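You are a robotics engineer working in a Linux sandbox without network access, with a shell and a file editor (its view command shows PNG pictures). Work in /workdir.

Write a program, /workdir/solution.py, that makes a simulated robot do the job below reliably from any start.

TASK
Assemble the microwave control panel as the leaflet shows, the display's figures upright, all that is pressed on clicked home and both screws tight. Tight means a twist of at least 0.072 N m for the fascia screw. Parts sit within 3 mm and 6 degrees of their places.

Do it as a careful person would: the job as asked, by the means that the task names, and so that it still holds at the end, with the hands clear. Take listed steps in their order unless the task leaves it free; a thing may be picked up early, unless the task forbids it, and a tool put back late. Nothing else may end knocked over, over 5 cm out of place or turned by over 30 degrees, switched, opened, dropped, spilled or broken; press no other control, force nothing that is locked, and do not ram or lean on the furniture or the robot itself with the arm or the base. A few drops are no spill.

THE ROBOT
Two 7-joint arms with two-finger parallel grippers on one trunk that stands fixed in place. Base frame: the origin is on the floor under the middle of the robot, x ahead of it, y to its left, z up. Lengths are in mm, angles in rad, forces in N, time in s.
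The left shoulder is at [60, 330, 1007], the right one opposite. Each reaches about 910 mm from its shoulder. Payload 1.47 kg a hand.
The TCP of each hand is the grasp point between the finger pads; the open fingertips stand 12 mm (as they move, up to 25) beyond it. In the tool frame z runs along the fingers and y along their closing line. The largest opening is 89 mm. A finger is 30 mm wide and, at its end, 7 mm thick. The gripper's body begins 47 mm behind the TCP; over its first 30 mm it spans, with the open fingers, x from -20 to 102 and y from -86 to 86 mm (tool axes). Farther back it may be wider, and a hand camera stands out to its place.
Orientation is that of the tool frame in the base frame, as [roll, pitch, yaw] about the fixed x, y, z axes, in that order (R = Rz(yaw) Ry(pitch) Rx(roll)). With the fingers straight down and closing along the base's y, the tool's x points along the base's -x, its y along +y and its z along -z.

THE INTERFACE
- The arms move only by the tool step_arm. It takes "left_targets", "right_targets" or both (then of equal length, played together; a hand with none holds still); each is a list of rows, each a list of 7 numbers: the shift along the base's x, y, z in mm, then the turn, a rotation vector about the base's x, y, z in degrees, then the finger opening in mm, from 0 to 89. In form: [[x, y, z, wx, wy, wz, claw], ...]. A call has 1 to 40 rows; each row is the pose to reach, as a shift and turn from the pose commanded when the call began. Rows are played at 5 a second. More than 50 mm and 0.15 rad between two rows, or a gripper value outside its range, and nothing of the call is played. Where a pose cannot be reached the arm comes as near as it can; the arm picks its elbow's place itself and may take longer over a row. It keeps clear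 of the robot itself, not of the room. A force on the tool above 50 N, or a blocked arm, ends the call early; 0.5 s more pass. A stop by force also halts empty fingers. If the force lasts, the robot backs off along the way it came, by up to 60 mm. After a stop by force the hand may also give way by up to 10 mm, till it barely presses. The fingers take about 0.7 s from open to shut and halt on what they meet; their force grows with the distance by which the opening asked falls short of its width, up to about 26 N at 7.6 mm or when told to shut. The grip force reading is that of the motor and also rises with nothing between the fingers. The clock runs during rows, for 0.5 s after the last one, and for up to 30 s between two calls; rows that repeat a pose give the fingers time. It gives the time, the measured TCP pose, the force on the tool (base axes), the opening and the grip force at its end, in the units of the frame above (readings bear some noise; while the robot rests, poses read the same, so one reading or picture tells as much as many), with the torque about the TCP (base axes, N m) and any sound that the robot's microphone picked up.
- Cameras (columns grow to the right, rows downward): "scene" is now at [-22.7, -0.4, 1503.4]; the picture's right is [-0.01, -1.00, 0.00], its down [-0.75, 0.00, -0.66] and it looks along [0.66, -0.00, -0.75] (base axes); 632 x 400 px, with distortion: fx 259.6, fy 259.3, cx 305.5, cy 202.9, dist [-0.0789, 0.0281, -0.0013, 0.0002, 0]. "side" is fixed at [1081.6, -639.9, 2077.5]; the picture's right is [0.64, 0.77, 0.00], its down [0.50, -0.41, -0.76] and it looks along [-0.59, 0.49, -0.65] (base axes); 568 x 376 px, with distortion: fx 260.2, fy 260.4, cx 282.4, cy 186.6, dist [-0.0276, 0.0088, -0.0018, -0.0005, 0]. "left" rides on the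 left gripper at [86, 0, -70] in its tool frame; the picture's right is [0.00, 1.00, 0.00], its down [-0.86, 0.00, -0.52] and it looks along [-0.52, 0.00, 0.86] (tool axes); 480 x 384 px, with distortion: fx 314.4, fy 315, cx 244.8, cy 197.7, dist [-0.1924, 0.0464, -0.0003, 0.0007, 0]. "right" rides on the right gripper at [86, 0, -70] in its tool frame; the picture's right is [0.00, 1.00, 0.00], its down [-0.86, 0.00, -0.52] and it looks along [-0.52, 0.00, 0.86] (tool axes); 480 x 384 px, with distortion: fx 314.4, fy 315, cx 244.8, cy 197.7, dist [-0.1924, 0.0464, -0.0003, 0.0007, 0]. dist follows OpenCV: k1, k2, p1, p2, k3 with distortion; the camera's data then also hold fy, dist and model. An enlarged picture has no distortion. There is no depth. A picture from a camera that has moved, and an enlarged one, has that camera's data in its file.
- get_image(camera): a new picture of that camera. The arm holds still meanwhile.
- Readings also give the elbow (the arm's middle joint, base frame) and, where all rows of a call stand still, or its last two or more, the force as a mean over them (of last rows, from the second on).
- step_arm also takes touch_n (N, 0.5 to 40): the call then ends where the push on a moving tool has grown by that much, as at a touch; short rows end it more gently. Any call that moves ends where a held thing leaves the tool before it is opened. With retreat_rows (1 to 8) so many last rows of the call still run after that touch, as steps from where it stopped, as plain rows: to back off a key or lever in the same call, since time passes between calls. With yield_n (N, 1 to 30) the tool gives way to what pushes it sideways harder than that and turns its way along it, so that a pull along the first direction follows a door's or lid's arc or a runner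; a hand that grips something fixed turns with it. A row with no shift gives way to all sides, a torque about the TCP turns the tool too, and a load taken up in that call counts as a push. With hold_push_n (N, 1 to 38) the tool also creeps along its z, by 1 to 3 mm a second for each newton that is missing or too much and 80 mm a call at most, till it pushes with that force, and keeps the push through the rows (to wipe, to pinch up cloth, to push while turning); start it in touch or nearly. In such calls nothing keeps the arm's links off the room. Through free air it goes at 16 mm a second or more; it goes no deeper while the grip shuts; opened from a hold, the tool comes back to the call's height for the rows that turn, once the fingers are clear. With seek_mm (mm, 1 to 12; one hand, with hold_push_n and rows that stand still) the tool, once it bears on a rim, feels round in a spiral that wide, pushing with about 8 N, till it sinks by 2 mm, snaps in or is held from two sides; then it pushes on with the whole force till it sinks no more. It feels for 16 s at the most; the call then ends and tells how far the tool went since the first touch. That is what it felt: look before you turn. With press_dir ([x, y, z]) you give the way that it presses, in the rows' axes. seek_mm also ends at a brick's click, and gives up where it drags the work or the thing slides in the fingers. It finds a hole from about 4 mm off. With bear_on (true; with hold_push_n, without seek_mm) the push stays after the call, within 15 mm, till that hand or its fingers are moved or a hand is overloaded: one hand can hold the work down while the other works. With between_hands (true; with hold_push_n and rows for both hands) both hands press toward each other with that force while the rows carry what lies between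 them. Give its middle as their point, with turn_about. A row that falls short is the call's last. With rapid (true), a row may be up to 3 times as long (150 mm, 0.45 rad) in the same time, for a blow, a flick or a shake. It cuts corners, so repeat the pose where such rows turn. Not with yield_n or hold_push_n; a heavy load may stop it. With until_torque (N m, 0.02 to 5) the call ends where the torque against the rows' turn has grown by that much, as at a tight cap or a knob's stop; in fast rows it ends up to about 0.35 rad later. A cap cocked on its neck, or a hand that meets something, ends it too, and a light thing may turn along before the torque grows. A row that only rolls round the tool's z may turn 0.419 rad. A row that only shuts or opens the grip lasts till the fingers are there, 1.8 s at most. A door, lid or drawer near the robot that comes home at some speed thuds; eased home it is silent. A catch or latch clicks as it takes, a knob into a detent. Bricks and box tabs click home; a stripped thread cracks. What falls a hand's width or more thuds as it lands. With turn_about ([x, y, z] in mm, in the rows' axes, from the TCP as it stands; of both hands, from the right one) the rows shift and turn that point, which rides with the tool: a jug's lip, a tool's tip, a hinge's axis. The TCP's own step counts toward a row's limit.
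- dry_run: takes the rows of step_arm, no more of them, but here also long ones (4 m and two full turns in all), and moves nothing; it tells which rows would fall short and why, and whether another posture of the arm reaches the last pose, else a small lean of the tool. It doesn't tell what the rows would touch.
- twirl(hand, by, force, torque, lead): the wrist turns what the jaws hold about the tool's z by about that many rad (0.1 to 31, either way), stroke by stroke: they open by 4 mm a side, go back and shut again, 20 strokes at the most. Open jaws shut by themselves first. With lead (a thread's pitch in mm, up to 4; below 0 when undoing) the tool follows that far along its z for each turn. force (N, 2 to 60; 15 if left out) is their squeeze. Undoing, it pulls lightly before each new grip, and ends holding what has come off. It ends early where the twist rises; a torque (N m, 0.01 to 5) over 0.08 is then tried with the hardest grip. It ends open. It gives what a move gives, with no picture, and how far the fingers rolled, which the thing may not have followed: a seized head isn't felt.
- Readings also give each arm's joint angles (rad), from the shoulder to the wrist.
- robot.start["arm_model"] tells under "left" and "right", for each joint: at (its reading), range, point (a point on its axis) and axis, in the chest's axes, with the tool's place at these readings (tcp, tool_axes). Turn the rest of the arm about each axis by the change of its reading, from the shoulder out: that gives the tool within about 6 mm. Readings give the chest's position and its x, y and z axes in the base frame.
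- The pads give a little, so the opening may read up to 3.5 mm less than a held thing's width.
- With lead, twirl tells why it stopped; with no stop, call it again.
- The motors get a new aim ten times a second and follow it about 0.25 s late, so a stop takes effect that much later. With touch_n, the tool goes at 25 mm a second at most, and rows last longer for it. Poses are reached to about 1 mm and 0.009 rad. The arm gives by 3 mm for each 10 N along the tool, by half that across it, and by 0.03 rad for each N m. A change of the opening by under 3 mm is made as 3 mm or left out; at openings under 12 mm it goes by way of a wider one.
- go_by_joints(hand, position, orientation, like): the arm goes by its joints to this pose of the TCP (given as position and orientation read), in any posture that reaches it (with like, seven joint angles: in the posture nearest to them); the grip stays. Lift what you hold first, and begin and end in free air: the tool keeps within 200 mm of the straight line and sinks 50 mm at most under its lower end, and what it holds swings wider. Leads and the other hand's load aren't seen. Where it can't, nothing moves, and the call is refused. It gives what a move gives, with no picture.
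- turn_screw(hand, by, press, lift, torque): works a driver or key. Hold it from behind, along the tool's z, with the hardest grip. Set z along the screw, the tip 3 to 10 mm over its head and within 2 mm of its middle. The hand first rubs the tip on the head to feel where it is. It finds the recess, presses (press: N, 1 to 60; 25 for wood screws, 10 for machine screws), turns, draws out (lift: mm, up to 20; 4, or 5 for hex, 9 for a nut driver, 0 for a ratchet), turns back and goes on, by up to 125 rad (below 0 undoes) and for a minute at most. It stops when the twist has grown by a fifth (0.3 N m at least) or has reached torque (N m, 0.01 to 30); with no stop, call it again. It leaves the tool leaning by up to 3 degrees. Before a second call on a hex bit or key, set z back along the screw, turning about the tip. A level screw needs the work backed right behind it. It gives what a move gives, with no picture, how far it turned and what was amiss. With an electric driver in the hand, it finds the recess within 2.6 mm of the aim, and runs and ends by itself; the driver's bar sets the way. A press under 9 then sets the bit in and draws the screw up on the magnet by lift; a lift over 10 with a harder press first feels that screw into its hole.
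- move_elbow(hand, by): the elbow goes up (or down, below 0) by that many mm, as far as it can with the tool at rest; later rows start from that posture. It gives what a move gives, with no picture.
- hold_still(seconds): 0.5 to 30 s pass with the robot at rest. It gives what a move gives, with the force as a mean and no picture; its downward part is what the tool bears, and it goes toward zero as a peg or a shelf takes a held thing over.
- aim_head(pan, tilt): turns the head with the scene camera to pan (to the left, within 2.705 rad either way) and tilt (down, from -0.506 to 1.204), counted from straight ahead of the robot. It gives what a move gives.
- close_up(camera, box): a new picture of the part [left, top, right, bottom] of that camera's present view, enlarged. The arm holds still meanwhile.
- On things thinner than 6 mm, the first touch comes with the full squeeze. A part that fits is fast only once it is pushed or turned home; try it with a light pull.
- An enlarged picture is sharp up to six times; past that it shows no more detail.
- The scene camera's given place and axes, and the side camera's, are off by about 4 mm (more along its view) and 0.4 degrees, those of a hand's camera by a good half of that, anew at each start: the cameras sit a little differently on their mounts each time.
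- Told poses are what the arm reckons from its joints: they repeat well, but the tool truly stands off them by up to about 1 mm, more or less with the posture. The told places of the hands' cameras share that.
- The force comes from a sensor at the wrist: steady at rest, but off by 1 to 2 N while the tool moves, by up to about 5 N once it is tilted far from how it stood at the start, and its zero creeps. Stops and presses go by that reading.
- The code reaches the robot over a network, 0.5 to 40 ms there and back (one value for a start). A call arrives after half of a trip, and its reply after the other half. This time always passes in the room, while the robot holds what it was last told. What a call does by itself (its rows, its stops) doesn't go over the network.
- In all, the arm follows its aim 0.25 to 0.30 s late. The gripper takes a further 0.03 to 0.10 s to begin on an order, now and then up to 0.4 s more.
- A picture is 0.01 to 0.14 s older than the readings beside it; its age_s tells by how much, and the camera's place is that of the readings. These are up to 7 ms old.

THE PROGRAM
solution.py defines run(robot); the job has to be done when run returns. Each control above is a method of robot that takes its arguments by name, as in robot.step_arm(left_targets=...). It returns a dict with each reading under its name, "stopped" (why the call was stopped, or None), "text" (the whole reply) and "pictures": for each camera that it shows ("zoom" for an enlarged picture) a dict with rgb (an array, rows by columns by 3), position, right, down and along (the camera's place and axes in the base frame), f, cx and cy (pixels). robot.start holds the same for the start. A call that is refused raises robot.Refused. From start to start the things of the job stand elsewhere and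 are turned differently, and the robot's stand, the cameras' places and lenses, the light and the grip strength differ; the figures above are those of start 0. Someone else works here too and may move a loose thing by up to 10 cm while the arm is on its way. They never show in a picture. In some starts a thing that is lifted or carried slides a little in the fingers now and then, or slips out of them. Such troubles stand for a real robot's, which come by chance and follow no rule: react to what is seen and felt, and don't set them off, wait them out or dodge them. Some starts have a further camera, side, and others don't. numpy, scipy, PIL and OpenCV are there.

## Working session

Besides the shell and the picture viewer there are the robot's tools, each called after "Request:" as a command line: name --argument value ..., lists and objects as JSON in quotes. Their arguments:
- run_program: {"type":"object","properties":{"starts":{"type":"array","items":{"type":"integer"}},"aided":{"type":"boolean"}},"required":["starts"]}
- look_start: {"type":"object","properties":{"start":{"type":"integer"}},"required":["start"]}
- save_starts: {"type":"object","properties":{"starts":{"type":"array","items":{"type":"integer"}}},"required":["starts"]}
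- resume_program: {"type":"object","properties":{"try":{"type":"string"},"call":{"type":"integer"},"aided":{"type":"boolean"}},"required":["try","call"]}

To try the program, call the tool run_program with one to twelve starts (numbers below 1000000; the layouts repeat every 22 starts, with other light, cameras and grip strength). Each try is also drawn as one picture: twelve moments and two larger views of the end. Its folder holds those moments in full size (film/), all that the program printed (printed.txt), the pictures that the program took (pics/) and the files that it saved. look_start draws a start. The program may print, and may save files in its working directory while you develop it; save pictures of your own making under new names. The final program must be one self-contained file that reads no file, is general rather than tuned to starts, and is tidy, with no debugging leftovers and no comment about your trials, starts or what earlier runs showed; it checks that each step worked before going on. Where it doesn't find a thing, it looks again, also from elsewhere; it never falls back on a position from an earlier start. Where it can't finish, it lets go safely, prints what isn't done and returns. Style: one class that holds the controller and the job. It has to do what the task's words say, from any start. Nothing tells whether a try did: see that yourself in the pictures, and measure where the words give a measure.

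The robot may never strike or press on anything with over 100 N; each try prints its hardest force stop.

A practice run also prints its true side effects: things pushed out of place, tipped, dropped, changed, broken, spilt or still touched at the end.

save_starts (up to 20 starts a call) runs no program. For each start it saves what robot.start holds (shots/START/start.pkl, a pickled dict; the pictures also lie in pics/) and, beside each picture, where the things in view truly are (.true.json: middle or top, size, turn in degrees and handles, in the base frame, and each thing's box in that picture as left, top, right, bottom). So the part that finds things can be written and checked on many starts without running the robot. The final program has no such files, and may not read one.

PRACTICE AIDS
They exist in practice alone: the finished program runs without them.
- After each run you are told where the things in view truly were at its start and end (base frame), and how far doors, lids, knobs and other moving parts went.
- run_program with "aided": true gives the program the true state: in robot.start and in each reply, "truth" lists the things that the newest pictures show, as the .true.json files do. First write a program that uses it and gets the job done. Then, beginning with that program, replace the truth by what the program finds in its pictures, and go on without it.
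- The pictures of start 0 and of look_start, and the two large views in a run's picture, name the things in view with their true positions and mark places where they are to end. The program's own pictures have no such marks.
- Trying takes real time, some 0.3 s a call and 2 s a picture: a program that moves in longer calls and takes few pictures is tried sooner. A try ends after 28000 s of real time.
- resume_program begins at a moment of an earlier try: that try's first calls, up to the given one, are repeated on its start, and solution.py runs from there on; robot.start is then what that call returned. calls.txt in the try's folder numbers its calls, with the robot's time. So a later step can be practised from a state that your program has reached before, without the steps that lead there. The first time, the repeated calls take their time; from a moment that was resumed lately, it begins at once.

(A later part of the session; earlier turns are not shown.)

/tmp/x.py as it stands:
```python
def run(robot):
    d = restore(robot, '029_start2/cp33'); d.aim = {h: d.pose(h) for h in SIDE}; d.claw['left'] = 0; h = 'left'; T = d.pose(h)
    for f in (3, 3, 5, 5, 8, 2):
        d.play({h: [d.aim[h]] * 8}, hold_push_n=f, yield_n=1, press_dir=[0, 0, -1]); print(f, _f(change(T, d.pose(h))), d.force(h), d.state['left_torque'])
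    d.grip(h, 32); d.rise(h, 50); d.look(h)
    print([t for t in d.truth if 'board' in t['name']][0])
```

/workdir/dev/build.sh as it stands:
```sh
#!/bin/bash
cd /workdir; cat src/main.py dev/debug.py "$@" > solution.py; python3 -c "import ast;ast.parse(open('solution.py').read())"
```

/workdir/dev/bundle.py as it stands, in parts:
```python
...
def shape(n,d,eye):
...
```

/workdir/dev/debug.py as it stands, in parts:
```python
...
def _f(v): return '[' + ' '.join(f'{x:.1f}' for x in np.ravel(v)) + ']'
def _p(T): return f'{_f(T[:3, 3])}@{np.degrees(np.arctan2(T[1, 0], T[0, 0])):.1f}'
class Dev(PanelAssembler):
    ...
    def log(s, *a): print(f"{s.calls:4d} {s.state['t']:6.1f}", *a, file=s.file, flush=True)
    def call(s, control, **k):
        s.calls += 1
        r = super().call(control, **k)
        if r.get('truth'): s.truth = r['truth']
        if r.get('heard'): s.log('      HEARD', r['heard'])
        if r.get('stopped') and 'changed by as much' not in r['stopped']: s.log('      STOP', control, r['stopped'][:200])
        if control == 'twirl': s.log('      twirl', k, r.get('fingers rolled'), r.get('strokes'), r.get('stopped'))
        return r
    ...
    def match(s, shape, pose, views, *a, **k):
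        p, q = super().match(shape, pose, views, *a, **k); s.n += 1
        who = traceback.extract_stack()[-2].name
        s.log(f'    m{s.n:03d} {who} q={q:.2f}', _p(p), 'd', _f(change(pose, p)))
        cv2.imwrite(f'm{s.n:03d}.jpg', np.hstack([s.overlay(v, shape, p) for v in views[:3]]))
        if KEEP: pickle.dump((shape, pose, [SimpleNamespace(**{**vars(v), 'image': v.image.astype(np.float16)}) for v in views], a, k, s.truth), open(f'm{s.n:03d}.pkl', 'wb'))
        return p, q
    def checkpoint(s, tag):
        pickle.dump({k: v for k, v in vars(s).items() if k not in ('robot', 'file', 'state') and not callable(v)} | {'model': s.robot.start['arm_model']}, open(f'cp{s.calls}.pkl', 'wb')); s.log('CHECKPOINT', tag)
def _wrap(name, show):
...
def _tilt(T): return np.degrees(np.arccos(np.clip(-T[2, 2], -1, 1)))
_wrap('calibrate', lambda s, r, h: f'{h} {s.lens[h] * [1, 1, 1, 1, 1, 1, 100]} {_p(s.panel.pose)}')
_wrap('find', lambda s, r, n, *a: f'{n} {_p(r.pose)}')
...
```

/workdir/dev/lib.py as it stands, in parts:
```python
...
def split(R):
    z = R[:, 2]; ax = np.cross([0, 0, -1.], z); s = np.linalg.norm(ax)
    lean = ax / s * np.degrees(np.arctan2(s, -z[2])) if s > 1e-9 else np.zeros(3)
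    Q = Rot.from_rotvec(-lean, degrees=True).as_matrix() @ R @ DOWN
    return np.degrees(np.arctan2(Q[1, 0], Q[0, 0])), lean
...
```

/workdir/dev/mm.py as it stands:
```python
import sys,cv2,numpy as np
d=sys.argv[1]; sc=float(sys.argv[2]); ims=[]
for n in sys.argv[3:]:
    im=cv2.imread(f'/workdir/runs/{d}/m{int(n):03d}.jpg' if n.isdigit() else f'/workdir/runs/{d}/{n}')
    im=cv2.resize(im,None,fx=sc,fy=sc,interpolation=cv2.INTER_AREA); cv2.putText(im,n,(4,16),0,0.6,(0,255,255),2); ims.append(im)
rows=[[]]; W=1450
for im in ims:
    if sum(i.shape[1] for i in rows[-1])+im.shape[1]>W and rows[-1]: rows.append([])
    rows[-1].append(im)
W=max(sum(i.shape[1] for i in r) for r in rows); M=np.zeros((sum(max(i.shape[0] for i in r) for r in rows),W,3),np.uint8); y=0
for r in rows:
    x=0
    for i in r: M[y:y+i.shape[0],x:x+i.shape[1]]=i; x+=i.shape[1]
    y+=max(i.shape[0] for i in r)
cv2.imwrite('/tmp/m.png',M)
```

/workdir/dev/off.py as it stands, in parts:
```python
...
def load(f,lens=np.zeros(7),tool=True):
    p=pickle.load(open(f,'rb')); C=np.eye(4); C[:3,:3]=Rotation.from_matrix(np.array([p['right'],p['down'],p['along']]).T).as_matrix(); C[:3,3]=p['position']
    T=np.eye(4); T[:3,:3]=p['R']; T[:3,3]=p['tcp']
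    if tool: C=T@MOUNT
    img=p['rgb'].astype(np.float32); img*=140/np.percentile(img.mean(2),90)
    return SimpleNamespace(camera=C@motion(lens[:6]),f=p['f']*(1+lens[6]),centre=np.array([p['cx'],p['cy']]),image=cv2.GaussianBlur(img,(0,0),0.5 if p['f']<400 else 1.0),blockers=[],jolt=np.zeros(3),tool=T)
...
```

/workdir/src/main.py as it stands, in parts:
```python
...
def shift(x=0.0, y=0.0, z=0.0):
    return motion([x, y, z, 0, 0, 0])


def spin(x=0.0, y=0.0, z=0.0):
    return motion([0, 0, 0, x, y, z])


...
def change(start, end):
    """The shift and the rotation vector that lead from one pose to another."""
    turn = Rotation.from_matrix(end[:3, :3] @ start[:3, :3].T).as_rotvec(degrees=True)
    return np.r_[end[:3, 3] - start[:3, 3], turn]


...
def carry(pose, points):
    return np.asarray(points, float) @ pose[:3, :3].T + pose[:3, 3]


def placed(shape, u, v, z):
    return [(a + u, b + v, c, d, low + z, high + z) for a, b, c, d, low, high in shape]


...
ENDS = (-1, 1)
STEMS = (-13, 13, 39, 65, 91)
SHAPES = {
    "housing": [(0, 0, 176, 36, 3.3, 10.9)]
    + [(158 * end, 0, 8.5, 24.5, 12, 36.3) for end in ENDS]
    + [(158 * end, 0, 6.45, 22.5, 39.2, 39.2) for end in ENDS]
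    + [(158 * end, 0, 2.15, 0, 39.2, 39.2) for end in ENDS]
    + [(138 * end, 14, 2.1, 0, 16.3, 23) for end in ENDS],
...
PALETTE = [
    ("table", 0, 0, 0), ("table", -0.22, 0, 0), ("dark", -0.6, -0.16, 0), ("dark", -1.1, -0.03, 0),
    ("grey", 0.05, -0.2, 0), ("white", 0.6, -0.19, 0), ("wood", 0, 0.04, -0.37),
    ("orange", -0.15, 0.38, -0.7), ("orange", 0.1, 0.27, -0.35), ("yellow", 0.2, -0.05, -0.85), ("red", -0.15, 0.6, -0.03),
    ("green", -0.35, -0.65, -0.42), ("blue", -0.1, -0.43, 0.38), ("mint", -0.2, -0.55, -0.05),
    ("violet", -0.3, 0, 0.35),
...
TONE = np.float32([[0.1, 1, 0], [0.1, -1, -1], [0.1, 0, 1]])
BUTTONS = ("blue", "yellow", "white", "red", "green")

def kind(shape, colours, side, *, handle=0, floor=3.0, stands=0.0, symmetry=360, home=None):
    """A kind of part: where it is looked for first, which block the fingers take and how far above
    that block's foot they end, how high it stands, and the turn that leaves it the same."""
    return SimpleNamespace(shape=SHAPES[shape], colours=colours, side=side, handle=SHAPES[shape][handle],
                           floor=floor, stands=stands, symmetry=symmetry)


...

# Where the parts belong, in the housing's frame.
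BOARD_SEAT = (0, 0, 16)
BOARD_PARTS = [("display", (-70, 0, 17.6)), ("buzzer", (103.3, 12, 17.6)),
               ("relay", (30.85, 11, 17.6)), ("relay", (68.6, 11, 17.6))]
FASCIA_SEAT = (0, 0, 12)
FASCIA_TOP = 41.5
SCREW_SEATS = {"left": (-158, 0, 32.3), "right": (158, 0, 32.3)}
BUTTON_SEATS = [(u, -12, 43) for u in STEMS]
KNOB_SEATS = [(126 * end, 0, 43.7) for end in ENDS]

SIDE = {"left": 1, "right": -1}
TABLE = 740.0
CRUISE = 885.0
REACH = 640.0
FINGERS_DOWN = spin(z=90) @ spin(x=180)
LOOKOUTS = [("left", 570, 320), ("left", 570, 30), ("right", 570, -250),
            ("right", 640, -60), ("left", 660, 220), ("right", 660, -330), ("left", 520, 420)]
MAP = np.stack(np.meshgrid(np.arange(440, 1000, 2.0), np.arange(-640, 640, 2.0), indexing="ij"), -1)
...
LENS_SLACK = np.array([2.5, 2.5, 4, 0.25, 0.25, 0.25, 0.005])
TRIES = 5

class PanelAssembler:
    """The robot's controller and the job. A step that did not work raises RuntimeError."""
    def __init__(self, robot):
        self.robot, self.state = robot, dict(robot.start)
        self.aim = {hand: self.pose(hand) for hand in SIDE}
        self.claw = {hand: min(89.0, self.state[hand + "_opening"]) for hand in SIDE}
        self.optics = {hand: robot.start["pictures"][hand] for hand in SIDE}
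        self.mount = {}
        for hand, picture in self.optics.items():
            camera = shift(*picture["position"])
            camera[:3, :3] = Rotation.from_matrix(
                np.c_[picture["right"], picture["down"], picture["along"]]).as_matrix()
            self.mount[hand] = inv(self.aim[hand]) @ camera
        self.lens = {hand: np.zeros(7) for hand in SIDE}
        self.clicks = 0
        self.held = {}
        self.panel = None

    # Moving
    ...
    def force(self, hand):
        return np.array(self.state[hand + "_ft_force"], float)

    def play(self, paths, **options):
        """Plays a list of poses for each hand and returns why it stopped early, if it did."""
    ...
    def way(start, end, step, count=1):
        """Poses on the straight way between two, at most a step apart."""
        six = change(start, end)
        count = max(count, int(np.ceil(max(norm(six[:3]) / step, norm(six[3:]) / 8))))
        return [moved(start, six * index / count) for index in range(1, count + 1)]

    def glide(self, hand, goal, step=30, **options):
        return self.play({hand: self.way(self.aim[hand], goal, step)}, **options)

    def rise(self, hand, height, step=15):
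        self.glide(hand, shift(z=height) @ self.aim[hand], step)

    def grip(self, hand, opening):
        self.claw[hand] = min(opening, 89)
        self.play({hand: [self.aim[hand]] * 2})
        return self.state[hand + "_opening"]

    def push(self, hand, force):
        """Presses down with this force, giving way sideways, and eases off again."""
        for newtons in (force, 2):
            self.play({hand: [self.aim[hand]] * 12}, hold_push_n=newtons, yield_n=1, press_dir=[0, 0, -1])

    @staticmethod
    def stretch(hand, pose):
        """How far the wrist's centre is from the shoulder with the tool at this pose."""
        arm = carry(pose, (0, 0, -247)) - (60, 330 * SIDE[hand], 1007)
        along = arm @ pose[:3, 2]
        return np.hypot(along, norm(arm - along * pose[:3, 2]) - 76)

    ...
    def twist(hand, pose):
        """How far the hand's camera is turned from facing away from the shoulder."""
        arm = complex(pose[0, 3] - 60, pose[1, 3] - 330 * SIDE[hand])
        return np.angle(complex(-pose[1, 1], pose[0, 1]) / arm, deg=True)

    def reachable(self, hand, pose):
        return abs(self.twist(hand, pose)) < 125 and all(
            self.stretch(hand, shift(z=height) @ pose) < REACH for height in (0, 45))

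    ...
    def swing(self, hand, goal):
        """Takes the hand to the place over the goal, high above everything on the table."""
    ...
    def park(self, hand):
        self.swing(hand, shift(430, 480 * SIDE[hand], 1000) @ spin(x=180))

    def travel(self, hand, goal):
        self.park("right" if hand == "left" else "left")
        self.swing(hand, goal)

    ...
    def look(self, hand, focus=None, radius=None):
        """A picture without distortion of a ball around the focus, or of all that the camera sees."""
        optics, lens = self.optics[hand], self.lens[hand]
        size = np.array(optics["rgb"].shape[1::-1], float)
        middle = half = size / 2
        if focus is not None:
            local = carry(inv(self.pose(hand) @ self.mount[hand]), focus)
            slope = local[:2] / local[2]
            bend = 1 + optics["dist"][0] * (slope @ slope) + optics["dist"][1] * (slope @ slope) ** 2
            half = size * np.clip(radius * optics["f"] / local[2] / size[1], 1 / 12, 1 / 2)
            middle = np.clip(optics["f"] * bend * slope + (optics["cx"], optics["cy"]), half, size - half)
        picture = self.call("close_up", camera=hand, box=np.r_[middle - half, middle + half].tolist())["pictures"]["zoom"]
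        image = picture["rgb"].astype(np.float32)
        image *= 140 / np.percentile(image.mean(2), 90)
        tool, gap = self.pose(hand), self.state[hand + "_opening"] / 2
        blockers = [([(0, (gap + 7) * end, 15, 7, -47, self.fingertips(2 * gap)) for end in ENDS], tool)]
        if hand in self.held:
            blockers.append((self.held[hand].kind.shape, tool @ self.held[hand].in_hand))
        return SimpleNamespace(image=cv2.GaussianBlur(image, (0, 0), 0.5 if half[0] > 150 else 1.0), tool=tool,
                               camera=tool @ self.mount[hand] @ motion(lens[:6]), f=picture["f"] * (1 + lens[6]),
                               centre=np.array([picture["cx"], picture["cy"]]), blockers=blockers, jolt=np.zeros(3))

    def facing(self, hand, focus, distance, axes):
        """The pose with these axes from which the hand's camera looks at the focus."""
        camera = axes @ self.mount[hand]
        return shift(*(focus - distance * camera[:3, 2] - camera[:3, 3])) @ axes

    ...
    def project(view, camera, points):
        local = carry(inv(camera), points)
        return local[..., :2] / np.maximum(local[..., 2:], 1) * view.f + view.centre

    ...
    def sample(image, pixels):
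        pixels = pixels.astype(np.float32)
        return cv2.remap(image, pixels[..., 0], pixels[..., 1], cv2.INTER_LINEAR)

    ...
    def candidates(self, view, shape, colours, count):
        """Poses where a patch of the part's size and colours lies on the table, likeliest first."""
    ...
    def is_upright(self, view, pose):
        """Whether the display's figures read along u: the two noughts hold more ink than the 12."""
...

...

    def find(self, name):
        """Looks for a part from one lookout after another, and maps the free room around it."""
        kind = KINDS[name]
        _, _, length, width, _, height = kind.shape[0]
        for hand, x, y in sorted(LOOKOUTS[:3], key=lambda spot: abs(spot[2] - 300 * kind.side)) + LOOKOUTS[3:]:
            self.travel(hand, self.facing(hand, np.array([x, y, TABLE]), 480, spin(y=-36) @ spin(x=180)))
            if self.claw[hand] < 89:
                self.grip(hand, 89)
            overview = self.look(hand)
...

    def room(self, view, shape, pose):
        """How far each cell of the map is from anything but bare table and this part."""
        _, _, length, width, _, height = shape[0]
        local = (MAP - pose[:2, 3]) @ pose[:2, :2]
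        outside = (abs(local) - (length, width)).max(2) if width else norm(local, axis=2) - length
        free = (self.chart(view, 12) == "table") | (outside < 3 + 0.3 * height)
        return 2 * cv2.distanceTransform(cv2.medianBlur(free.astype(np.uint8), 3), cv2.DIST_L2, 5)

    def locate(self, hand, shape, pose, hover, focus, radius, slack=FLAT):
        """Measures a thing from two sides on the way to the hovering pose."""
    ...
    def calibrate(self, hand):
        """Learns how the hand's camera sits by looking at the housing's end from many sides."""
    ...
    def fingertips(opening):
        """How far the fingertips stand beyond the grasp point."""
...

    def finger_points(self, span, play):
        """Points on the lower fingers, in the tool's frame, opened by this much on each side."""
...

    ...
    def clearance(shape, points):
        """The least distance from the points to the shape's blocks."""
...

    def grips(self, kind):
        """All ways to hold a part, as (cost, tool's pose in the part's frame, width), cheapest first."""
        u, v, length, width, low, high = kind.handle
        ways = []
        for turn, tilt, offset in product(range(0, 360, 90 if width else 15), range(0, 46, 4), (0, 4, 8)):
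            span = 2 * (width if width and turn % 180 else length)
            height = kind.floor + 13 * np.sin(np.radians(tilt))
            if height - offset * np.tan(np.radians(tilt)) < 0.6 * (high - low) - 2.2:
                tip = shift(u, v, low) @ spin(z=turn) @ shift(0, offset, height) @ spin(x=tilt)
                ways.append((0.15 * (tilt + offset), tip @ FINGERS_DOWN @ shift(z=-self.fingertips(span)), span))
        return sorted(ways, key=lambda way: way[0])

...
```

View /tmp/m.png

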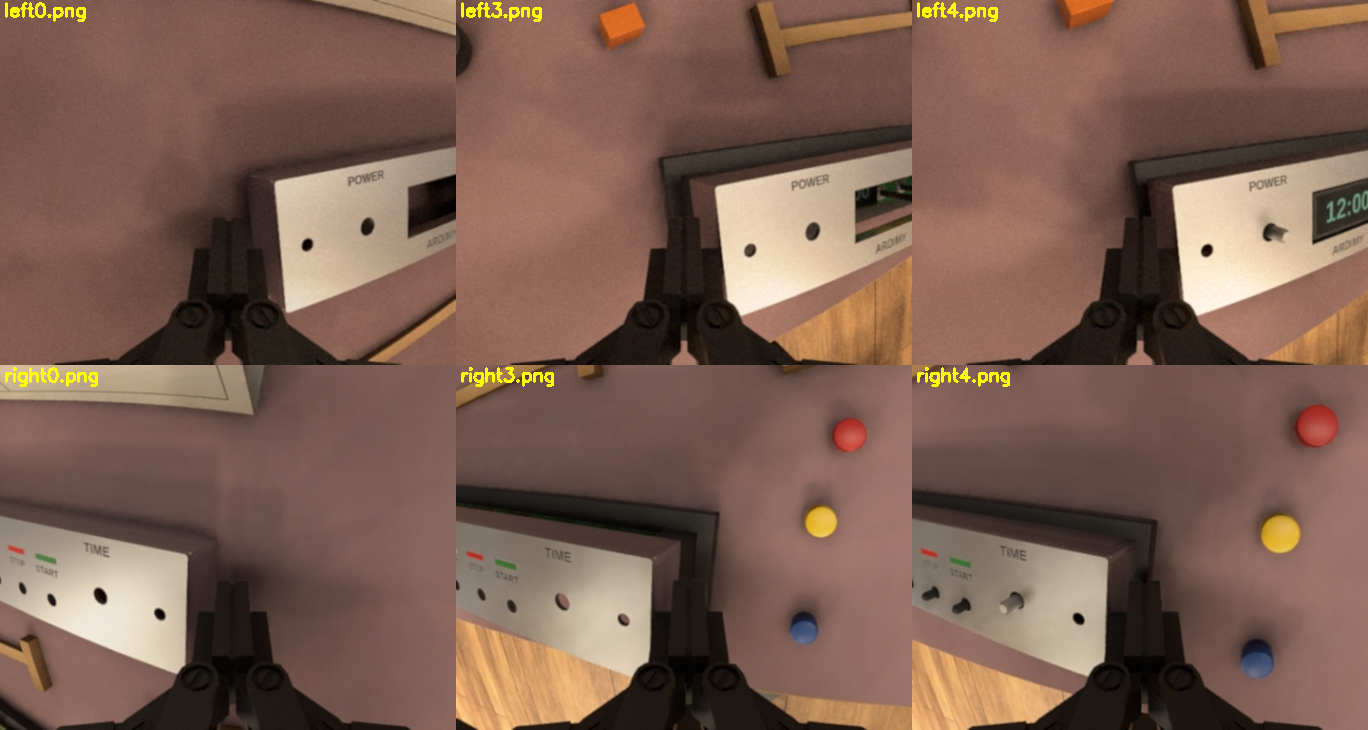

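```bash
cd /workdir && cp src/main.py src/main_v1.py && python3 - <<'EOF'
import re
s = open('src/main.py').read()

# kinds
a = s.index('def kind(shape'); b = s.index('# Where the parts belong')
s = s[:a] + '''def kind(shape, colours, side, *, handle=0, floor=3.0, stands=0.0, symmetry=360):
    """A kind of part: on which side it is looked for first, which block the fingers take and how far
    above that block's foot they end, how high it stands, and the turn that leaves it the same."""
    return dict(shape=SHAPES[shape], colours=colours, side=side, handle=SHAPES[shape][handle], floor=floor,
                stands=stands, symmetry=symmetry, support=[])


KINDS = {
    "housing": kind("housing", ("dark",), 0),
    "board": kind("board", ("green", "mint", "yellow"), 0, handle=1, floor=5.5, stands=10),
    "fascia": kind("fascia", ("grey", "white"), 0),
    "block": kind("block", ("wood",), -1, symmetry=180),
    "screw": kind("screw", (), -1, floor=-3.2, stands=8, symmetry=15),
    "display": kind("display", ("dark", "grey", "white", "mint"), 1),
    "relay": kind("relay", ("orange",), 1, symmetry=180),
    "buzzer": kind("buzzer", ("dark", "grey"), 1, symmetry=15),
    "knob": kind("knob", ("dark", "grey", "white"), 1, symmetry=15),
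    **{colour + " button": kind("button", (colour,), -1, symmetry=15) for colour in BUTTONS},
}


def new_part(name):
    return SimpleNamespace(name=name, pose=None, **KINDS[name])


''' + s[b:]
s = s.replace('        self.panel = None\n', '        self.panel = new_part("housing")\n')
s = s.replace('self.held[hand].kind.shape', 'self.held[hand].shape')
s = s.replace('''        for newtons in (force, 2):
            self.play({hand: [self.aim[hand]] * 12}, hold_push_n=newtons, yield_n=1, press_dir=[0, 0, -1])
''', '''        for newtons in (force, 2)[:1 + (force > 5)]:
            self.play({hand: [self.aim[hand]] * 10}, hold_push_n=newtons, yield_n=1, press_dir=[0, 0, -1])
''')

a = s.index('    def find(self, name):'); b = s.index('    def room(self')
s = s[:a] + '''    def find(self, part):
        """Looks for a part from one lookout after another, and maps the free room around it."""
        _, _, length, width, _, height = part.shape[0]
        for hand, x, y in sorted(LOOKOUTS[:3], key=lambda spot: abs(spot[2] - 300 * part.side)) + LOOKOUTS[3:]:
            self.travel(hand, self.facing(hand, np.array([x, y, TABLE]), 480, spin(y=-36) @ spin(x=180)))
            if hand not in self.held:
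                self.grip(hand, 89)
            overview = self.look(hand)
            guesses = self.candidates(overview, part.shape, part.colours, 6)
            for guess in [guess for guess in guesses if part is self.panel or not self.on_panel(guess)][:3]:
                guess = shift(z=part.stands) @ guess
                if length > 100:
                    views = [self.look(hand, carry(guess, (u * length, 0, height)), 62) for u in (-0.8, 0, 0.8)]
                    pose, quality = max((self.match(part.shape, guess @ spin(z=turn), views, 22, 3, (20, 20, 4, 0, 0, 20))
                                         for turn in (0, 180)), key=lambda result: result[1])
                    pose[2, 3] = guess[2, 3]
                else:
                    views = [self.look(hand, carry(guess, (0, 0, height / 2)), 25 + 0.9 * length)]
                    pose, quality = self.match(part.shape, guess, views, 11, min(45, 400 / length) * bool(width),
                                               (20, 20, 0, 0, 0, 20))
                if quality < 0.45:
                    continue
                if part.name == "display":
                    ratio = self.is_upright(views[0], pose)
                    if 0.93 < ratio < 1.07:
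                        continue
                    pose = pose @ spin(z=180 * (ratio < 1))
                part.pose, part.room, part.view = pose, self.room(overview, part.shape, pose), views[0]
                return part
        raise RuntimeError(f"the {part.name} is nowhere to be seen")

    def find_screw(self):
        """Finds the block, and a screw that stands in it."""
        block, screw, found = self.find(new_part("block")), new_part("screw"), []
        block.view.blockers.append((block.shape, block.pose))
        for u in BLOCK_HOLES:
            pose = block.pose @ shift(u, 0, screw.stands)
            found.append((self.match(screw.shape, pose, [block.view], 1, 0, (1, 1, 0, 0, 0, 0))[1], u))
        u = max(found)[1]
        screw.pose, screw.room = block.pose @ shift(u, 0, screw.stands), block.room
        screw.support = placed(block.shape, -u, 0, -screw.stands)
        return screw

    def on_panel(self, pose):
        return (abs(carry(inv(self.panel.pose), pose[:3, 3])[:2]) < (176, 36)).all()

''' + s[b:]

a = s.index('    def grips(self, kind):')
s = s[:a] + '''    def grips(self, part):
        """All ways to hold a part, as (cost, tool's pose in the part's frame, width), cheapest first."""
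        u, v, length, width, low, high = part.handle
        ways = []
        for turn, tilt, offset in product(range(0, 360, 90 if width else 15), range(0, 46, 4), (0, 4, 8)):
            span = 2 * (width if width and turn % 180 else length)
            height = part.floor + 13 * np.sin(np.radians(tilt))
            if height - offset * np.tan(np.radians(tilt)) < 0.6 * (high - low) - 2.2:
                tip = shift(u, v, low) @ spin(z=turn) @ shift(0, offset, height) @ spin(x=tilt)
                ways.append((0.15 * (tilt + offset), tip @ FINGERS_DOWN @ shift(z=-self.fingertips(span)), span))
        return sorted(ways, key=lambda way: way[0])

    def plan(self, part, goal):
        """The best hand and grip for taking the part to the goal, or None."""
        best, least = None, np.inf
        rest = [block for block in part.shape if block != part.handle] if part.name == "board" else []
        for (cost, grip, span), hand in product(self.grips(part), SIDE):
            if cost >= least:
                break
            if not self.reachable(hand, goal @ grip):
                continue
            fingers = carry(grip, self.finger_points(span, 3))
            gap = min(self.clearance(rest, fingers),
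                      self.clearance(self.panel.shape, carry(inv(self.panel.pose) @ goal, fingers)))
            cost += max(0, 2.5 - gap) ** 2 + abs(self.twist(hand, goal @ grip)) / 60
            if gap < 0 or cost >= least:
                continue
            for turn in range(0, 360, part.symmetry):
                tool = part.pose @ spin(z=turn) @ grip
                if self.reachable(hand, tool):
                    cells = (carry(tool, self.finger_points(span, 5))[:, :2] - MAP[0, 0]) / 2
                    room = self.sample(part.room, cells[None, :, ::-1])
                    total = cost + 40 * np.clip(1 - room / 6, 0, 1).mean() + abs(self.twist(hand, tool)) / 60
                    if total < least:
                        best, least = SimpleNamespace(hand=hand, grip=grip, span=span, turn=spin(z=turn)), total
        return best

    # Handling a part with one hand

    def pick(self, part, plan):
        hand = plan.hand
        self.park(OTHER[hand])
        self.grip(hand, plan.span + 10)
        hover = shift(z=45) @ part.pose @ plan.turn @ plan.grip
        part.pose = self.locate(hand, part.shape + part.support, part.pose, hover, carry(part.pose, (0, 0, 12)),
                                22 + 0.7 * part.shape[0][2]) @ plan.turn
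        goal = part.pose @ plan.grip
        above = shift(z=40) @ goal
        if self.play({hand: self.way(self.aim[hand], above, 10) + self.way(above, goal, 5)}, touch_n=4):
            raise RuntimeError(f"the fingers met something over the {part.name}")
        if abs(self.grip(hand, 0) - plan.span) > 2.5:
            self.grip(hand, plan.span + 10)
            raise RuntimeError(f"the fingers did not get the {part.name}")
        part.in_hand, part.span = inv(self.pose(hand)) @ part.pose, plan.span
        self.held[hand] = part
        self.measure_held(hand)
        self.rise(hand, 45)

    def measure_held(self, hand):
        """Measures how the part sits in the fingers."""
        part = self.held[hand]
        _, _, size, width, _, height = part.shape[0]
        view = self.look(hand, carry(self.pose(hand) @ part.in_hand, (0, 0, height / 2)), 14 + 0.8 * size)
        view.blockers.pop()
        pose, quality = self.match(part.shape, view.tool @ part.in_hand, [view], 3, 2 * bool(width),
                                   (2, 2, 0.3, 0.3, 0.3, 2 * bool(width)))
        if quality < 0.3:
            raise RuntimeError(f"the {part.name} does not sit right in the fingers")
        part.in_hand = inv(view.tool) @ pose

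    def release(self, hand):
        self.grip(hand, self.held.pop(hand).span + 6)
        self.rise(hand, 36)

    def lower(self, hand, goal, start=14):
        """Lets the hand down onto the goal till it bears, slowly from this height over it on."""
        over, near = shift(z=self.aim[hand][2, 3] - goal[2, 3]) @ goal, shift(z=start) @ goal
        if not self.play({hand: self.way(self.aim[hand], over, 10) + self.way(over, near, 5)}, touch_n=4):
            self.glide(hand, shift(z=-3) @ goal, 1.5, touch_n=3)

    def set_down(self, hand, place):
        goal = place @ inv(self.held[hand].in_hand)
        self.travel(hand, goal)
        self.lower(hand, goal)
        self.release(hand)

    def fetch(self, name, seat):
        """Picks a part up so that it can be fitted, by way of a nearer place if need be."""
        part = self.find_screw() if name == "screw" else self.find(new_part(name))
        plan = self.plan(part, self.panel.pose @ shift(*seat))
        if plan:
            return self.pick(part, plan)
        cost = norm(MAP - (540, 0), axis=2) - 10 * np.minimum(part.room, 40)
        place = shift(*MAP[np.unravel_index(cost.argmin(), cost.shape)], TABLE) @ spin(z=-90)
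        plan = None if part.stands else self.plan(part, place)
        if plan:
            self.pick(part, plan)
            self.set_down(plan.hand, place)
        raise RuntimeError(f"no hand reaches both the {name} and its seat")

    def sight(self, hand, hover, spot, radius=50):
        """Measures the panel around a spot on it, on the way to a pose in the panel's frame."""
        self.panel.pose = self.locate(hand, self.panel.shape, self.panel.pose, self.panel.pose @ hover,
                                      carry(self.panel.pose, spot), radius)

    # Handling the fascia between both hands

    def approach_end(self, hand, fascia):
        """Measures an end of the fascia and of its seat, and brings the shut hand down beside the former."""
        side, seat = SIDE[hand], shift(*FASCIA_SEAT)
        for roll, lean in sorted(product(range(8, 37, 2), (20, 28, 36)), key=lambda pair: pair[0] + 2 * pair[1]):
            grip = (shift(-179 * side, 0, 13) @ spin(x=roll) @ spin(y=-lean * side) @ FINGERS_DOWN
                    @ shift(0, -7 * side, -self.fingertips(0)))
            if all(self.stretch(hand, shift(z=height) @ pose @ grip) < REACH - 12
                   for pose in (fascia.pose, self.panel.pose @ seat) for height in (0, 65)):
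                break
        else:
            raise RuntimeError("the fascia is out of reach")
        spot = (-140 * side, 0, 25)
        self.grip(hand, 0)
        self.sight(hand, shift(z=55) @ seat @ grip, spot)
        rest = self.locate(hand, fascia.shape, fascia.pose, shift(z=50) @ fascia.pose @ grip, carry(fascia.pose, spot), 50)
        if self.glide(hand, rest @ grip, 5, touch_n=4):
            raise RuntimeError("a hand met something beside the fascia")
        return SimpleNamespace(grip=grip, spot=spot, rest=rest, seat=self.panel.pose @ seat, free=self.force(hand))

    def haul(self, ends, place, height, step=15):
        """Moves the fascia to a height over its "rest" or its "seat", each hand by its own reckoning."""
        spans = {hand: (self.aim[hand] @ inv(end.grip), shift(z=height) @ getattr(end, place))
                 for hand, end in ends.items()}
        count = max(len(self.way(*span, step)) for span in spans.values())
        if self.play({hand: [pose @ ends[hand].grip for pose in self.way(*span, step, count)]
                      for hand, span in spans.items()}):
            raise RuntimeError("the hands stopped with the fascia")

    def squeeze(self, ends):
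        """The force with which the hands press on the fascia's ends."""
        return np.mean([-SIDE[hand] * (self.force(hand) - end.free) @ (self.aim[hand] @ inv(end.grip))[:3, 0]
                        for hand, end in ends.items()])

    def close_in(self, ends, distance):
        paths = {}
        for hand, end in ends.items():
            grip = shift(distance * SIDE[hand]) @ end.grip
            paths[hand], end.grip = self.way(self.aim[hand], self.aim[hand] @ inv(end.grip) @ grip, 3), grip
        self.play(paths)

    def sink(self, ends, place, start):
        """Lets the fascia down from a height till it bears. Returns the height that it came to."""
        self.haul(ends, place, start, 6)
        free = sum(self.force(hand)[2] for hand in ends)
        for height in range(start - 3, -7, -3):
            self.haul(ends, place, height)
            if sum(self.force(hand)[2] for hand in ends) - free > 9:
                break
        return height

    def align_fascia(self, ends, fascia):
        """Measures both ends of the carried fascia, and of the housing under them."""
        for hand, end in ends.items():
            pose = self.aim[hand] @ inv(end.grip)
            view = self.look(hand, carry(pose, end.spot), 62)
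            pose, quality = self.match(fascia.shape, pose, [view], 6, 1, (3, 3, 0.4, 0.5, 0.2, 0.5))
            if quality < 0.4:
                raise RuntimeError("the fascia does not sit right between the hands")
            end.grip = inv(pose) @ self.aim[hand]
            view.blockers.append((fascia.shape, pose))
            under = end.seat @ inv(shift(*FASCIA_SEAT))
            under, quality = self.match(self.panel.shape, under, [view], 4, 0, (2, 2, 0, 0, 0, 0.1))
            if quality < 0.25:
                raise RuntimeError("the housing is not where it was seen")
            end.seat = under @ shift(*FASCIA_SEAT)

    # The steps

    def add(self, name, seat):
        self.panel.shape = self.panel.shape + placed(KINDS[name]["shape"], *seat)
        if name in ("board", "fascia"):
            self.panel.colours += KINDS[name]["colours"]

    def survey(self):
        self.find(self.panel)
        for hand in ("right", "left"):
            self.calibrate(hand)

    def insert(self, name, seat, force, within):
        """Sets a part into its seat, with a push that has to bring it within this height of it."""
        if not self.held:
            self.fetch(name, seat)
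        (hand, part), = self.held.items()
        self.sight(hand, shift(*seat[:2], max(64, seat[2] + 25)) @ inv(part.in_hand), seat,
                   200 if name == "board" else 50)
        self.measure_held(hand)
        goal, clicks = self.panel.pose @ shift(*seat) @ inv(part.in_hand), self.clicks
        self.lower(hand, goal)
        self.push(hand, force)
        self.clicked = self.clicks > clicks
        if not self.clicked and self.pose(hand)[2, 3] - goal[2, 3] > within:
            raise RuntimeError(f"the {name} does not go into its seat")
        self.release(hand)
        self.add(name, seat)
        self.last = hand, inv(part.in_hand)

    def press_home(self, name, seat):
        """Presses on the part that was set in last with shut fingers, unless it has clicked already."""
        if self.clicked:
            return
        (hand, grip), clicks = self.last, self.clicks
        axes = shift(*-grip[:3, 3]) @ grip
        corner = np.clip(130 * axes[2, 0], -13, 13)
        press = shift(*seat) @ shift(z=KINDS[name]["shape"][-1][5]) @ axes @ shift(corner, 0, -self.fingertips(0))
        self.grip(hand, 0)
        self.sight(hand, shift(z=35) @ press, seat)
        self.lower(hand, self.panel.pose @ press, 10)
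        self.push(hand, 34)
        self.rise(hand, 20)
        if self.clicks == clicks:
            raise RuntimeError(f"the {name} did not click")

    def fit_fascia(self):
        """Takes the fascia by its ends between both shut hands and lowers it over the housing."""
        fascia = self.find(new_part("fascia"))
        ends = {hand: self.approach_end(hand, fascia) for hand in SIDE}
        for _ in range(10):
            if self.squeeze(ends) < 14:
                self.close_in(ends, np.clip((17 - self.squeeze(ends)) / 5, 1, 2.5))
        for hand, end in ends.items():
            end.grip = inv(end.rest) @ self.aim[hand]
        try:
            if self.squeeze(ends) < 14:
                raise RuntimeError("the hands did not get the fascia")
            self.haul(ends, "rest", 68)
            for _ in range(TRIES):
                self.haul(ends, "seat", 54)
                self.align_fascia(ends, fascia)
                if self.sink(ends, "seat", 33) < 3:
                    return self.add("fascia", FASCIA_SEAT)
            raise RuntimeError("the fascia does not go over the housing")
        except RuntimeError:
            self.haul(ends, "seat", 56)
            self.haul(ends, "rest", 68)
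            self.sink(ends, "rest", 9)
            raise
        finally:
            self.close_in(ends, -11)
            for hand in ends:
                self.rise(hand, 50)

    def tighten(self, hand):
        """Turns a screw down with the fingertips, which follow its head to the fascia's face."""
        spot = (SCREW_SEATS[hand][0], 0, FASCIA_TOP)
        face = shift(*spot) @ FINGERS_DOWN @ shift(z=-self.fingertips(16))
        self.park(OTHER[hand])
        self.grip(hand, 17)
        self.sight(hand, shift(z=40) @ face, spot)
        for turns, lead in ((4, PITCH), (4, 0.05)):
            self.lower(hand, self.panel.pose @ face, 6)
            self.rise(hand, turns * lead)
            stopped = self.call("twirl", hand=hand, by=2 * np.pi * turns, force=15, lead=lead, torque=0.1)["stopped"]
            self.aim[hand], self.claw[hand] = self.pose(hand), 17
            if stopped:
                break
        self.rise(hand, 30)

    def read_legend(self):
        """The buttons' colours from left to right, as the bars on the fascia show them."""
        spot = (STEMS[2], 11.2, FASCIA_TOP)
        self.park("left")
        self.grip("right", 89)
        focus = carry(self.panel.pose, spot)
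        self.swing("right", self.facing("right", focus, 260, spin(y=-36) @ spin(x=180)))
        view = self.look("right", focus, 62)
        pose, quality = self.match(self.panel.shape, self.panel.pose, [view])
        if quality < 0.4:
            raise RuntimeError("the panel is not where it was seen")
        bars = carry(pose, [[(u + along, *spot[1:]) for along in range(-5, 6)] for u in STEMS])
        tones = np.log(self.sample(view.image, self.project(view, view.camera, bars)).mean(1) + 4) @ TONE
        hues = np.array([next(entry[2:] for entry in PALETTE if entry[0] == colour) for colour in BUTTONS])
        return [BUTTONS[index] for index in linear_sum_assignment(tones[:, 1:] @ hues.T, maximize=True)[1]]

    def steps(self):
        """The leaflet's steps in their order, as (what, action, its arguments)."""
        def pressed(name, seat):
            yield f"set the {name} on", self.insert, name, seat, 15, 4
            yield f"click the {name} home", self.press_home, name, seat

        yield "find the housing", self.survey
        yield "lay the board in", self.insert, "board", BOARD_SEAT, 4, 3
        for name, seat in BOARD_PARTS:
            yield from pressed(name, seat)
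        yield "fit the fascia", self.fit_fascia
        for side, seat in SCREW_SEATS.items():
            yield f"set the {side} screw in", self.insert, "screw", seat, 4, 3
        for side in SCREW_SEATS:
            yield f"tighten the {side} screw", self.tighten, side
        for colour, seat in zip(self.read_legend(), BUTTON_SEATS):
            yield from pressed(colour + " button", seat)
        for seat in KNOB_SEATS:
            yield from pressed("knob", seat)

    def recover(self):
        """Gets ready for another try: the hands up, and the panel found anew."""
        for hand in SIDE:
            self.swing(hand, self.aim[hand])
            if hand in self.held and self.state[hand + "_opening"] < 2:
                del self.held[hand]
        self.find(self.panel)

    def attempt(self, what, action, *arguments):
        for count in range(TRIES):
            try:
                if count:
                    self.recover()
                return action(*arguments)
            except (RuntimeError, self.robot.Refused) as error:
                print(f"Could not {what}: {error}.")
        raise RuntimeError(what)

    def run(self):
        for step in self.steps():
            self.attempt(*step)
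        for hand in SIDE:
            self.park(hand)


def run(robot):
    PanelAssembler(robot).run()
'''
s = s.replace('SIDE = {"left": 1, "right": -1}\n', 'SIDE = {"left": 1, "right": -1}\nOTHER = {"left": "right", "right": "left"}\n')
s = s.replace('self.park("right" if hand == "left" else "left")', 'self.park(OTHER[hand])')
s = s.replace('KNOB_SEATS = [(126 * end, 0, 43.7) for end in ENDS]\n', 'KNOB_SEATS = [(126 * end, 0, 43.7) for end in ENDS]\nBLOCK_HOLES = (-18, 18)\nPITCH = 0.8\n')
s = s.replace('''    def grip(self, hand, opening):
        self.claw[hand] = min(opening, 89)
        self.play({hand: [self.aim[hand]] * 2})
''', '''    def grip(self, hand, opening):
        if opening != self.claw[hand]:
            self.claw[hand] = opening
            self.play({hand: [self.aim[hand]] * 2})
''')
s = s.replace('TRIES = 5', 'TRIES = 4')
open('src/main.py', 'w').write(s)

d = open('dev/debug.py').read()
a = d.index("_wrap('calibrate'")
d = d[:a] + '''def _truth(s, name):
    key = {'board': 'circuit board', 'block': 'block'}.get(name, name.split()[-1])
    return [t for t in s.truth if key in t['name']]
def _near(s, name, T):
    ts = _truth(s, name)
    if not ts: return ''
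    t = min(ts, key=lambda t: norm(np.array(t['centre'][:2]) - T[:2, 3]))
    return f"TRUE {t['name']} {_f(t['centre'])}@{t['yaw']} tilt {t.get('tilt')} z {t.get('foot_top_z')}"
def _held(s, r, h):
    p = s.held[h]; T = s.pose(h) @ p.in_hand
    return f'{_p(T)} tilt {np.degrees(np.arccos(min(1, T[2, 2]))):.1f} {_near(s, p.name, T)}'
_wrap('calibrate', lambda s, r, h: f'{h} {s.lens[h] * [1, 1, 1, 1, 1, 1, 100]} {_p(s.panel.pose)}')
_wrap('find', lambda s, r, *a: f'{r.name} {_p(r.pose)} {_near(s, r.name, r.pose)}')
_wrap('is_upright', lambda s, r, *a: r)
_wrap('read_legend', lambda s, r, *a: r)
_wrap('measure_held', _held)
_wrap('plan', lambda s, r, part, goal, *a: f'{r.hand} tilt {_tilt(r.grip):.0f} grip {_p(r.grip)} twist {s.twist(r.hand, part.pose @ r.turn @ r.grip):.0f}/{s.twist(r.hand, goal @ r.grip):.0f}' if r else 'NONE')
def _lower(s, r, h, goal, *a):
    s.goal = goal; return f'err {_f(change(goal, s.pose(h)))} F {_f(s.force(h))}'
_wrap('lower', _lower)
_wrap('push', lambda s, r, h, f: f'{f} err {_f(change(s.goal, s.pose(h)))} F {_f(s.force(h))}')
_wrap('grip', lambda s, r, h, o: f"{r} {s.state[h + '_grip_force']}" if o == 0 else None)
_wrap('close_in', lambda s, r, e, d: f'{d:.1f} -> {s.squeeze(e):.1f}')
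_wrap('haul', lambda s, r, e, p, h, *a: f"{p} {h} sq {s.squeeze(e):.1f} L {_f(s.force('left'))} R {_f(s.force('right'))}")
_wrap('approach_end', lambda s, r, h, f: f'{h} tilt {_tilt(r.grip):.0f} rest {_p(r.rest)} seat {_p(r.seat)}')
def _attempt(s, what, action, *a):
    s.step += 1
    if s.step <= s.skip: return
    if s.step > STOP: raise SystemExit
    s.log('STEP', s.step, what); r = PanelAssembler.attempt(s, what, action, *a); s.checkpoint(f'real {_time.time() - s.t0:.0f}'); return r
Dev.attempt = _attempt; Dev.step = 0; Dev.skip = 0
def restore(robot, path):
    c = pickle.load(open('/workdir/runs/' + path + '.pkl', 'rb')); robot.start['pictures'] = c['optics']; robot.start.setdefault('arm_model', c.get('model'))
    d = Dev(robot); vars(d).update(c); d.t0 = _time.time(); d.skip = d.step; d.step = 0; return d
KEEP = False; CALLS0 = 0; STOP = 99; RESUME = None
def run(robot):
    try: (restore(robot, RESUME) if RESUME else Dev(robot)).run()
    except SystemExit: pass
'''
open('dev/debug.py', 'w').write(d)
EOF
cat > dev/b.sh <<'EOF'
#!/bin/bash
# usage: dev/b.sh "python statements"
echo -e "$1" > /tmp/x.py; /workdir/dev/build.sh /tmp/x.py
EOF
chmod +x dev/b.sh; dev/b.sh "STOP=11"; grep -n "kind\b" src/main.py | head -20
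```

```text
97:def kind(shape, colours, side, *, handle=0, floor=3.0, stands=0.0, symmetry=360):
98:    """A kind of part: on which side it is looked for first, which block the fingers take and how far
105:    "housing": kind("housing", ("dark",), 0),
106:    "board": kind("board", ("green", "mint", "yellow"), 0, handle=1, floor=5.5, stands=10),
107:    "fascia": kind("fascia", ("grey", "white"), 0),
108:    "block": kind("block", ("wood",), -1, symmetry=180),
109:    "screw": kind("screw", (), -1, floor=-3.2, stands=8, symmetry=15),
110:    "display": kind("display", ("dark", "grey", "white", "mint"), 1),
111:    "relay": kind("relay", ("orange",), 1, symmetry=180),
112:    "buzzer": kind("buzzer", ("dark", "grey"), 1, symmetry=15),
113:    "knob": kind("knob", ("dark", "grey", "white"), 1, symmetry=15),
114:    **{colour + " button": kind("button", (colour,), -1, symmetry=15) for colour in BUTTONS},
```

Request:
run_program --starts '[2]' --aided true

```text
start 2: the program crashed; ended at 135 s after 111 calls; force stops 0; side effects: cp display is still touched; picture: runs/033_start2/film.png
truly, at the start (base frame, mm): panel housing middle [600.0, 32.0, 759.0], turned -97.0 degrees; panel circuit board middle [718.0, 21.0, 768.0], turned -87.0 degrees; panel fascia middle [824.0, -54.0, 755.0], turned -93.0 degrees; display module middle [612.0, 343.0, 751.0], turned -100.0 degrees; plug-in relay middle [732.0, 205.0, 748.0], turned -79.0 degrees; plug-in relay middle [568.0, 387.0, 748.0], turned -124.0 degrees; buzzer middle [678.0, 403.0, 747.0], turned -108.0 degrees; blue panel button middle [549.0, -196.0, 746.0], turned -95.0 degrees; yellow panel button middle [611.0, -200.0, 746.0], turned -116.0 degrees; white panel button middle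 [664.0, -299.0, 746.0], turned -104.0 degrees; red panel button middle [653.0, -212.0, 746.0], turned -93.0 degrees; green panel button middle [592.0, -274.0, 746.0], turned -109.0 degrees; panel knob middle [676.0, 345.0, 748.0], turned -118.0 degrees; panel knob middle [744.0, 299.0, 748.0], turned -100.0 degrees; fascia screw middle [704.0, -194.0, 757.0], turned -75.0 degrees; fascia screw middle [713.0, -229.0, 757.0], turned -75.0 degrees
truly, at the end (base frame, mm): panel housing middle [600.0, 32.0, 759.0], turned -97.0 degrees; panel circuit board middle [600.0, 32.0, 774.0], turned -97.0 degrees; panel fascia middle [824.0, -54.0, 755.0], turned -93.0 degrees; display module middle [610.0, 104.0, 814.0], turned -98.0 degrees; plug-in relay middle [732.0, 205.0, 748.0], turned -79.0 degrees; plug-in relay middle [568.0, 387.0, 748.0], turned -124.0 degrees; buzzer middle [678.0, 403.0, 747.0], turned -108.0 degrees; blue panel button middle [549.0, -196.0, 746.0], turned -95.0 degrees; yellow panel button middle [611.0, -200.0, 746.0], turned -116.0 degrees; red panel button middle [653.0, -212.0, 746.0], turned -93.0 degrees; green panel button middle [592.0, -274.0, 746.0], turned -109.0 degrees; panel knob middle [676.0, 345.0, 748.0], turned -118.0 degrees; panel knob middle [744.0, 299.0, 748.0], turned -100.0 degrees; fascia screw middle [704.0, -194.0, 757.0], turned -75.0 degrees; fascia screw middle [713.0, -229.0, 757.0], turned -75.0 degrees; board rest middle [718.0, 21.0, 745.0], turned -87.0 degrees
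Could not set the display on: the display does not sit right in the fingers.
Could not set the display on: the display does not sit right in the fingers.
Could not set the display on: the display does not sit right in the fingers.
Could not set the display on: the display does not sit right in the fingers.
Traceback (most recent call last):
  File "solution.py", line 1031, in run
    try: (restore(robot, RESUME) if RESUME else Dev(robot)).run()
         ~~~~~~~~~~~~~~~~~~~~~~~~~~~~~~~~~~~~~~~~~~~~~~~~~~~~~~^^
  File "solution.py", line 946, in run
    self.attempt(*step)
    ~~~~~~~~~~~~^^^^^^^
  File "solution.py", line 1024, in _attempt
    s.log('STEP', s.step, what); r = PanelAssembler.attempt(s, what, action, *a); s.checkpoint(f'real {_time.time() - s.t0:.0f}'); return r
                                     ~~~~~~~~~~~~~~~~~~~~~~^^^^^^^^^^^^^^^^^^^^^
  File "solution.py", line 942, in attempt
    raise RuntimeError(what)
RuntimeError: set the display on
```

```bash
cd /workdir && cut -c1-200 runs/033_start2/log.txt | head -40; python3 dev/mm.py 033_start2 0.7 8 9 10 11 12 13
```

```text
   0    0.0 STEP 1 find the housing
   7    8.8     m001 <genexpr> q=0.81 [600.7 34.1 738.2]@-97.0 d [-1.3 -1.9 -1.8 0.0 0.0 1.2]
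   7    8.8     m002 <genexpr> q=0.75 [600.7 34.1 738.3]@83.0 d [-1.3 -1.9 -1.7 0.0 0.0 1.2]
   7    8.8   find housing [600.7 34.1 740.0]@-97.0 TRUE panel housing [600.0 32.0 759.0]@-97.0 tilt 0 z [740.0, 779.0]
  20   28.2   calibrate right [-0.11 -0.76 -0.87  0.01  0.11 -0.03 -0.22] [600.3 33.4 740.0]@-96.8
  33   47.0   calibrate left [ 0.94  0.21 -2.88  0.02  0.21  0.22 -0.14] [600.0 31.8 741.1]@-97.2
  33   47.0 CHECKPOINT real 36
  33   47.0 STEP 2 lay the board in
  38   50.3     m003 <genexpr> q=0.73 [718.1 20.2 751.7]@-86.8 d [-3.9 -13.8 1.7 0.0 0.0 0.7]
  38   50.3     m004 <genexpr> q=0.35 [717.7 19.2 752.7]@93.2 d [-4.3 -14.8 2.7 0.0 0.0 0.8]
  38   50.3   find board [718.1 20.2 750.0]@-86.8 TRUE panel circuit board [718.0 21.0 768.0]@-87.0 tilt 0 z [750.0, 785.0]
  38   50.3   plan left tilt 4 grip [-11.2 6.6 32.8]@90.0 twist 27/20
  43   59.0     m005 locate q=0.66 [717.6 21.2 752.0]@-86.8 d [-0.5 1.0 2.0 0.0 0.0 -0.0]
  45   63.0   grip 26.0 28.2
  46   63.0     m006 measure_held q=0.63 [717.3 21.3 752.3]@-86.7 d [-0.3 0.1 0.3 -0.4 0.3 0.1]
  46   63.0   measure_held [717.3 21.3 752.3]@-86.7 tilt 0.5 TRUE panel circuit board [718.0 22.0 768.0]@-87.0 tilt 0 z [750.0, 785.0]
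  52   70.1     m007 locate q=0.67 [600.3 31.4 741.6]@-97.3 d [0.2 -0.3 0.6 0.0 0.0 -0.1]
  53   70.1     m008 measure_held q=0.63 [599.8 32.3 804.5]@-97.3 d [0.1 -0.0 -0.1 -0.1 -0.0 0.0]
  53   70.1   measure_held [599.8 32.3 804.5]@-97.3 tilt 0.2 TRUE panel circuit board [600.0 32.0 821.0]@-97.0 tilt 1 z [802.0, 839.0]
  55   75.0   lower err [-0.2 0.4 5.3 0.4 -0.2 0.3] F [-0.6 0.0 -0.9]
  56   77.5   push 4 err [-0.1 1.1 0.4 -0.2 0.6 0.3] F [1.2 -0.5 2.0]
  58   79.8 CHECKPOINT real 67
  58   79.8 STEP 3 set the display on
  63   84.2     m009 find q=0.67 [614.1 343.0 740.0]@-100.0 d [0.1 -1.0 0.0 0.0 0.0 0.0]
  63   84.2   is_upright 1.1783614
  63   84.2   find display [614.1 343.0 740.0]@-100.0 TRUE display module [612.0 343.0 751.0]@-100.0 tilt 0 z [740.0, 763.0]
  63   84.2   plan left tilt 0 grip [-0.0 0.0 24.8]@90.0 twist -11/15
  68   90.7     m010 locate q=0.99 [613.3 342.8 742.1]@-100.1 d [-0.8 -0.3 2.1 0.0 0.0 -0.1]
  70   94.9   grip 55.9 27.9
  71   94.9     m011 measure_held q=0.39 [612.4 341.8 742.2]@-99.9 d [-0.9 -0.9 0.2 0.1 0.0 0.2]
  71   94.9   measure_held [612.4 341.8 742.2]@-99.9 tilt 0.1 TRUE display module [612.0 344.0 752.0]@-100.0 tilt 3 z [740.0, 765.0]
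  77  101.3     m012 locate q=0.68 [599.5 32.3 741.4]@-97.3 d [-0.8 0.9 -0.2 0.0 0.0 0.0]
  78  101.3     m013 measure_held q=0.00 [609.1 103.6 805.7]@-97.6 d [0.4 2.2 0.1 0.0 0.1 -0.1]
  78  101.3   FAIL measure_held RuntimeError('the display does not sit right in the fingers')
  84  104.4     m014 <genexpr> q=0.78 [600.5 31.4 742.2]@-97.2 d [-1.5 -0.6 2.2 0.0 0.0 0.9]
  84  104.4     m015 <genexpr> q=0.57 [600.5 31.1 742.2]@82.8 d [-1.5 -0.9 2.2 0.0 0.0 1.0]
  84  104.4   find housing [600.5 31.4 740.0]@-97.2 TRUE panel housing [600.0 32.0 759.0]@-97.0 tilt 0 z [740.0, 779.0]
  88  112.3     m016 locate q=0.69 [599.6 32.1 741.4]@-97.2 d [-0.9 0.6 1.4 0.0 0.0 0.0]
  89  112.3     m017 measure_held q=0.00 [609.6 103.1 804.3]@-97.4 d [0.2 2.2 0.1 -0.0 0.0 0.0]
  89  112.3   FAIL measure_held RuntimeError('the display does not sit right in the fingers')
```

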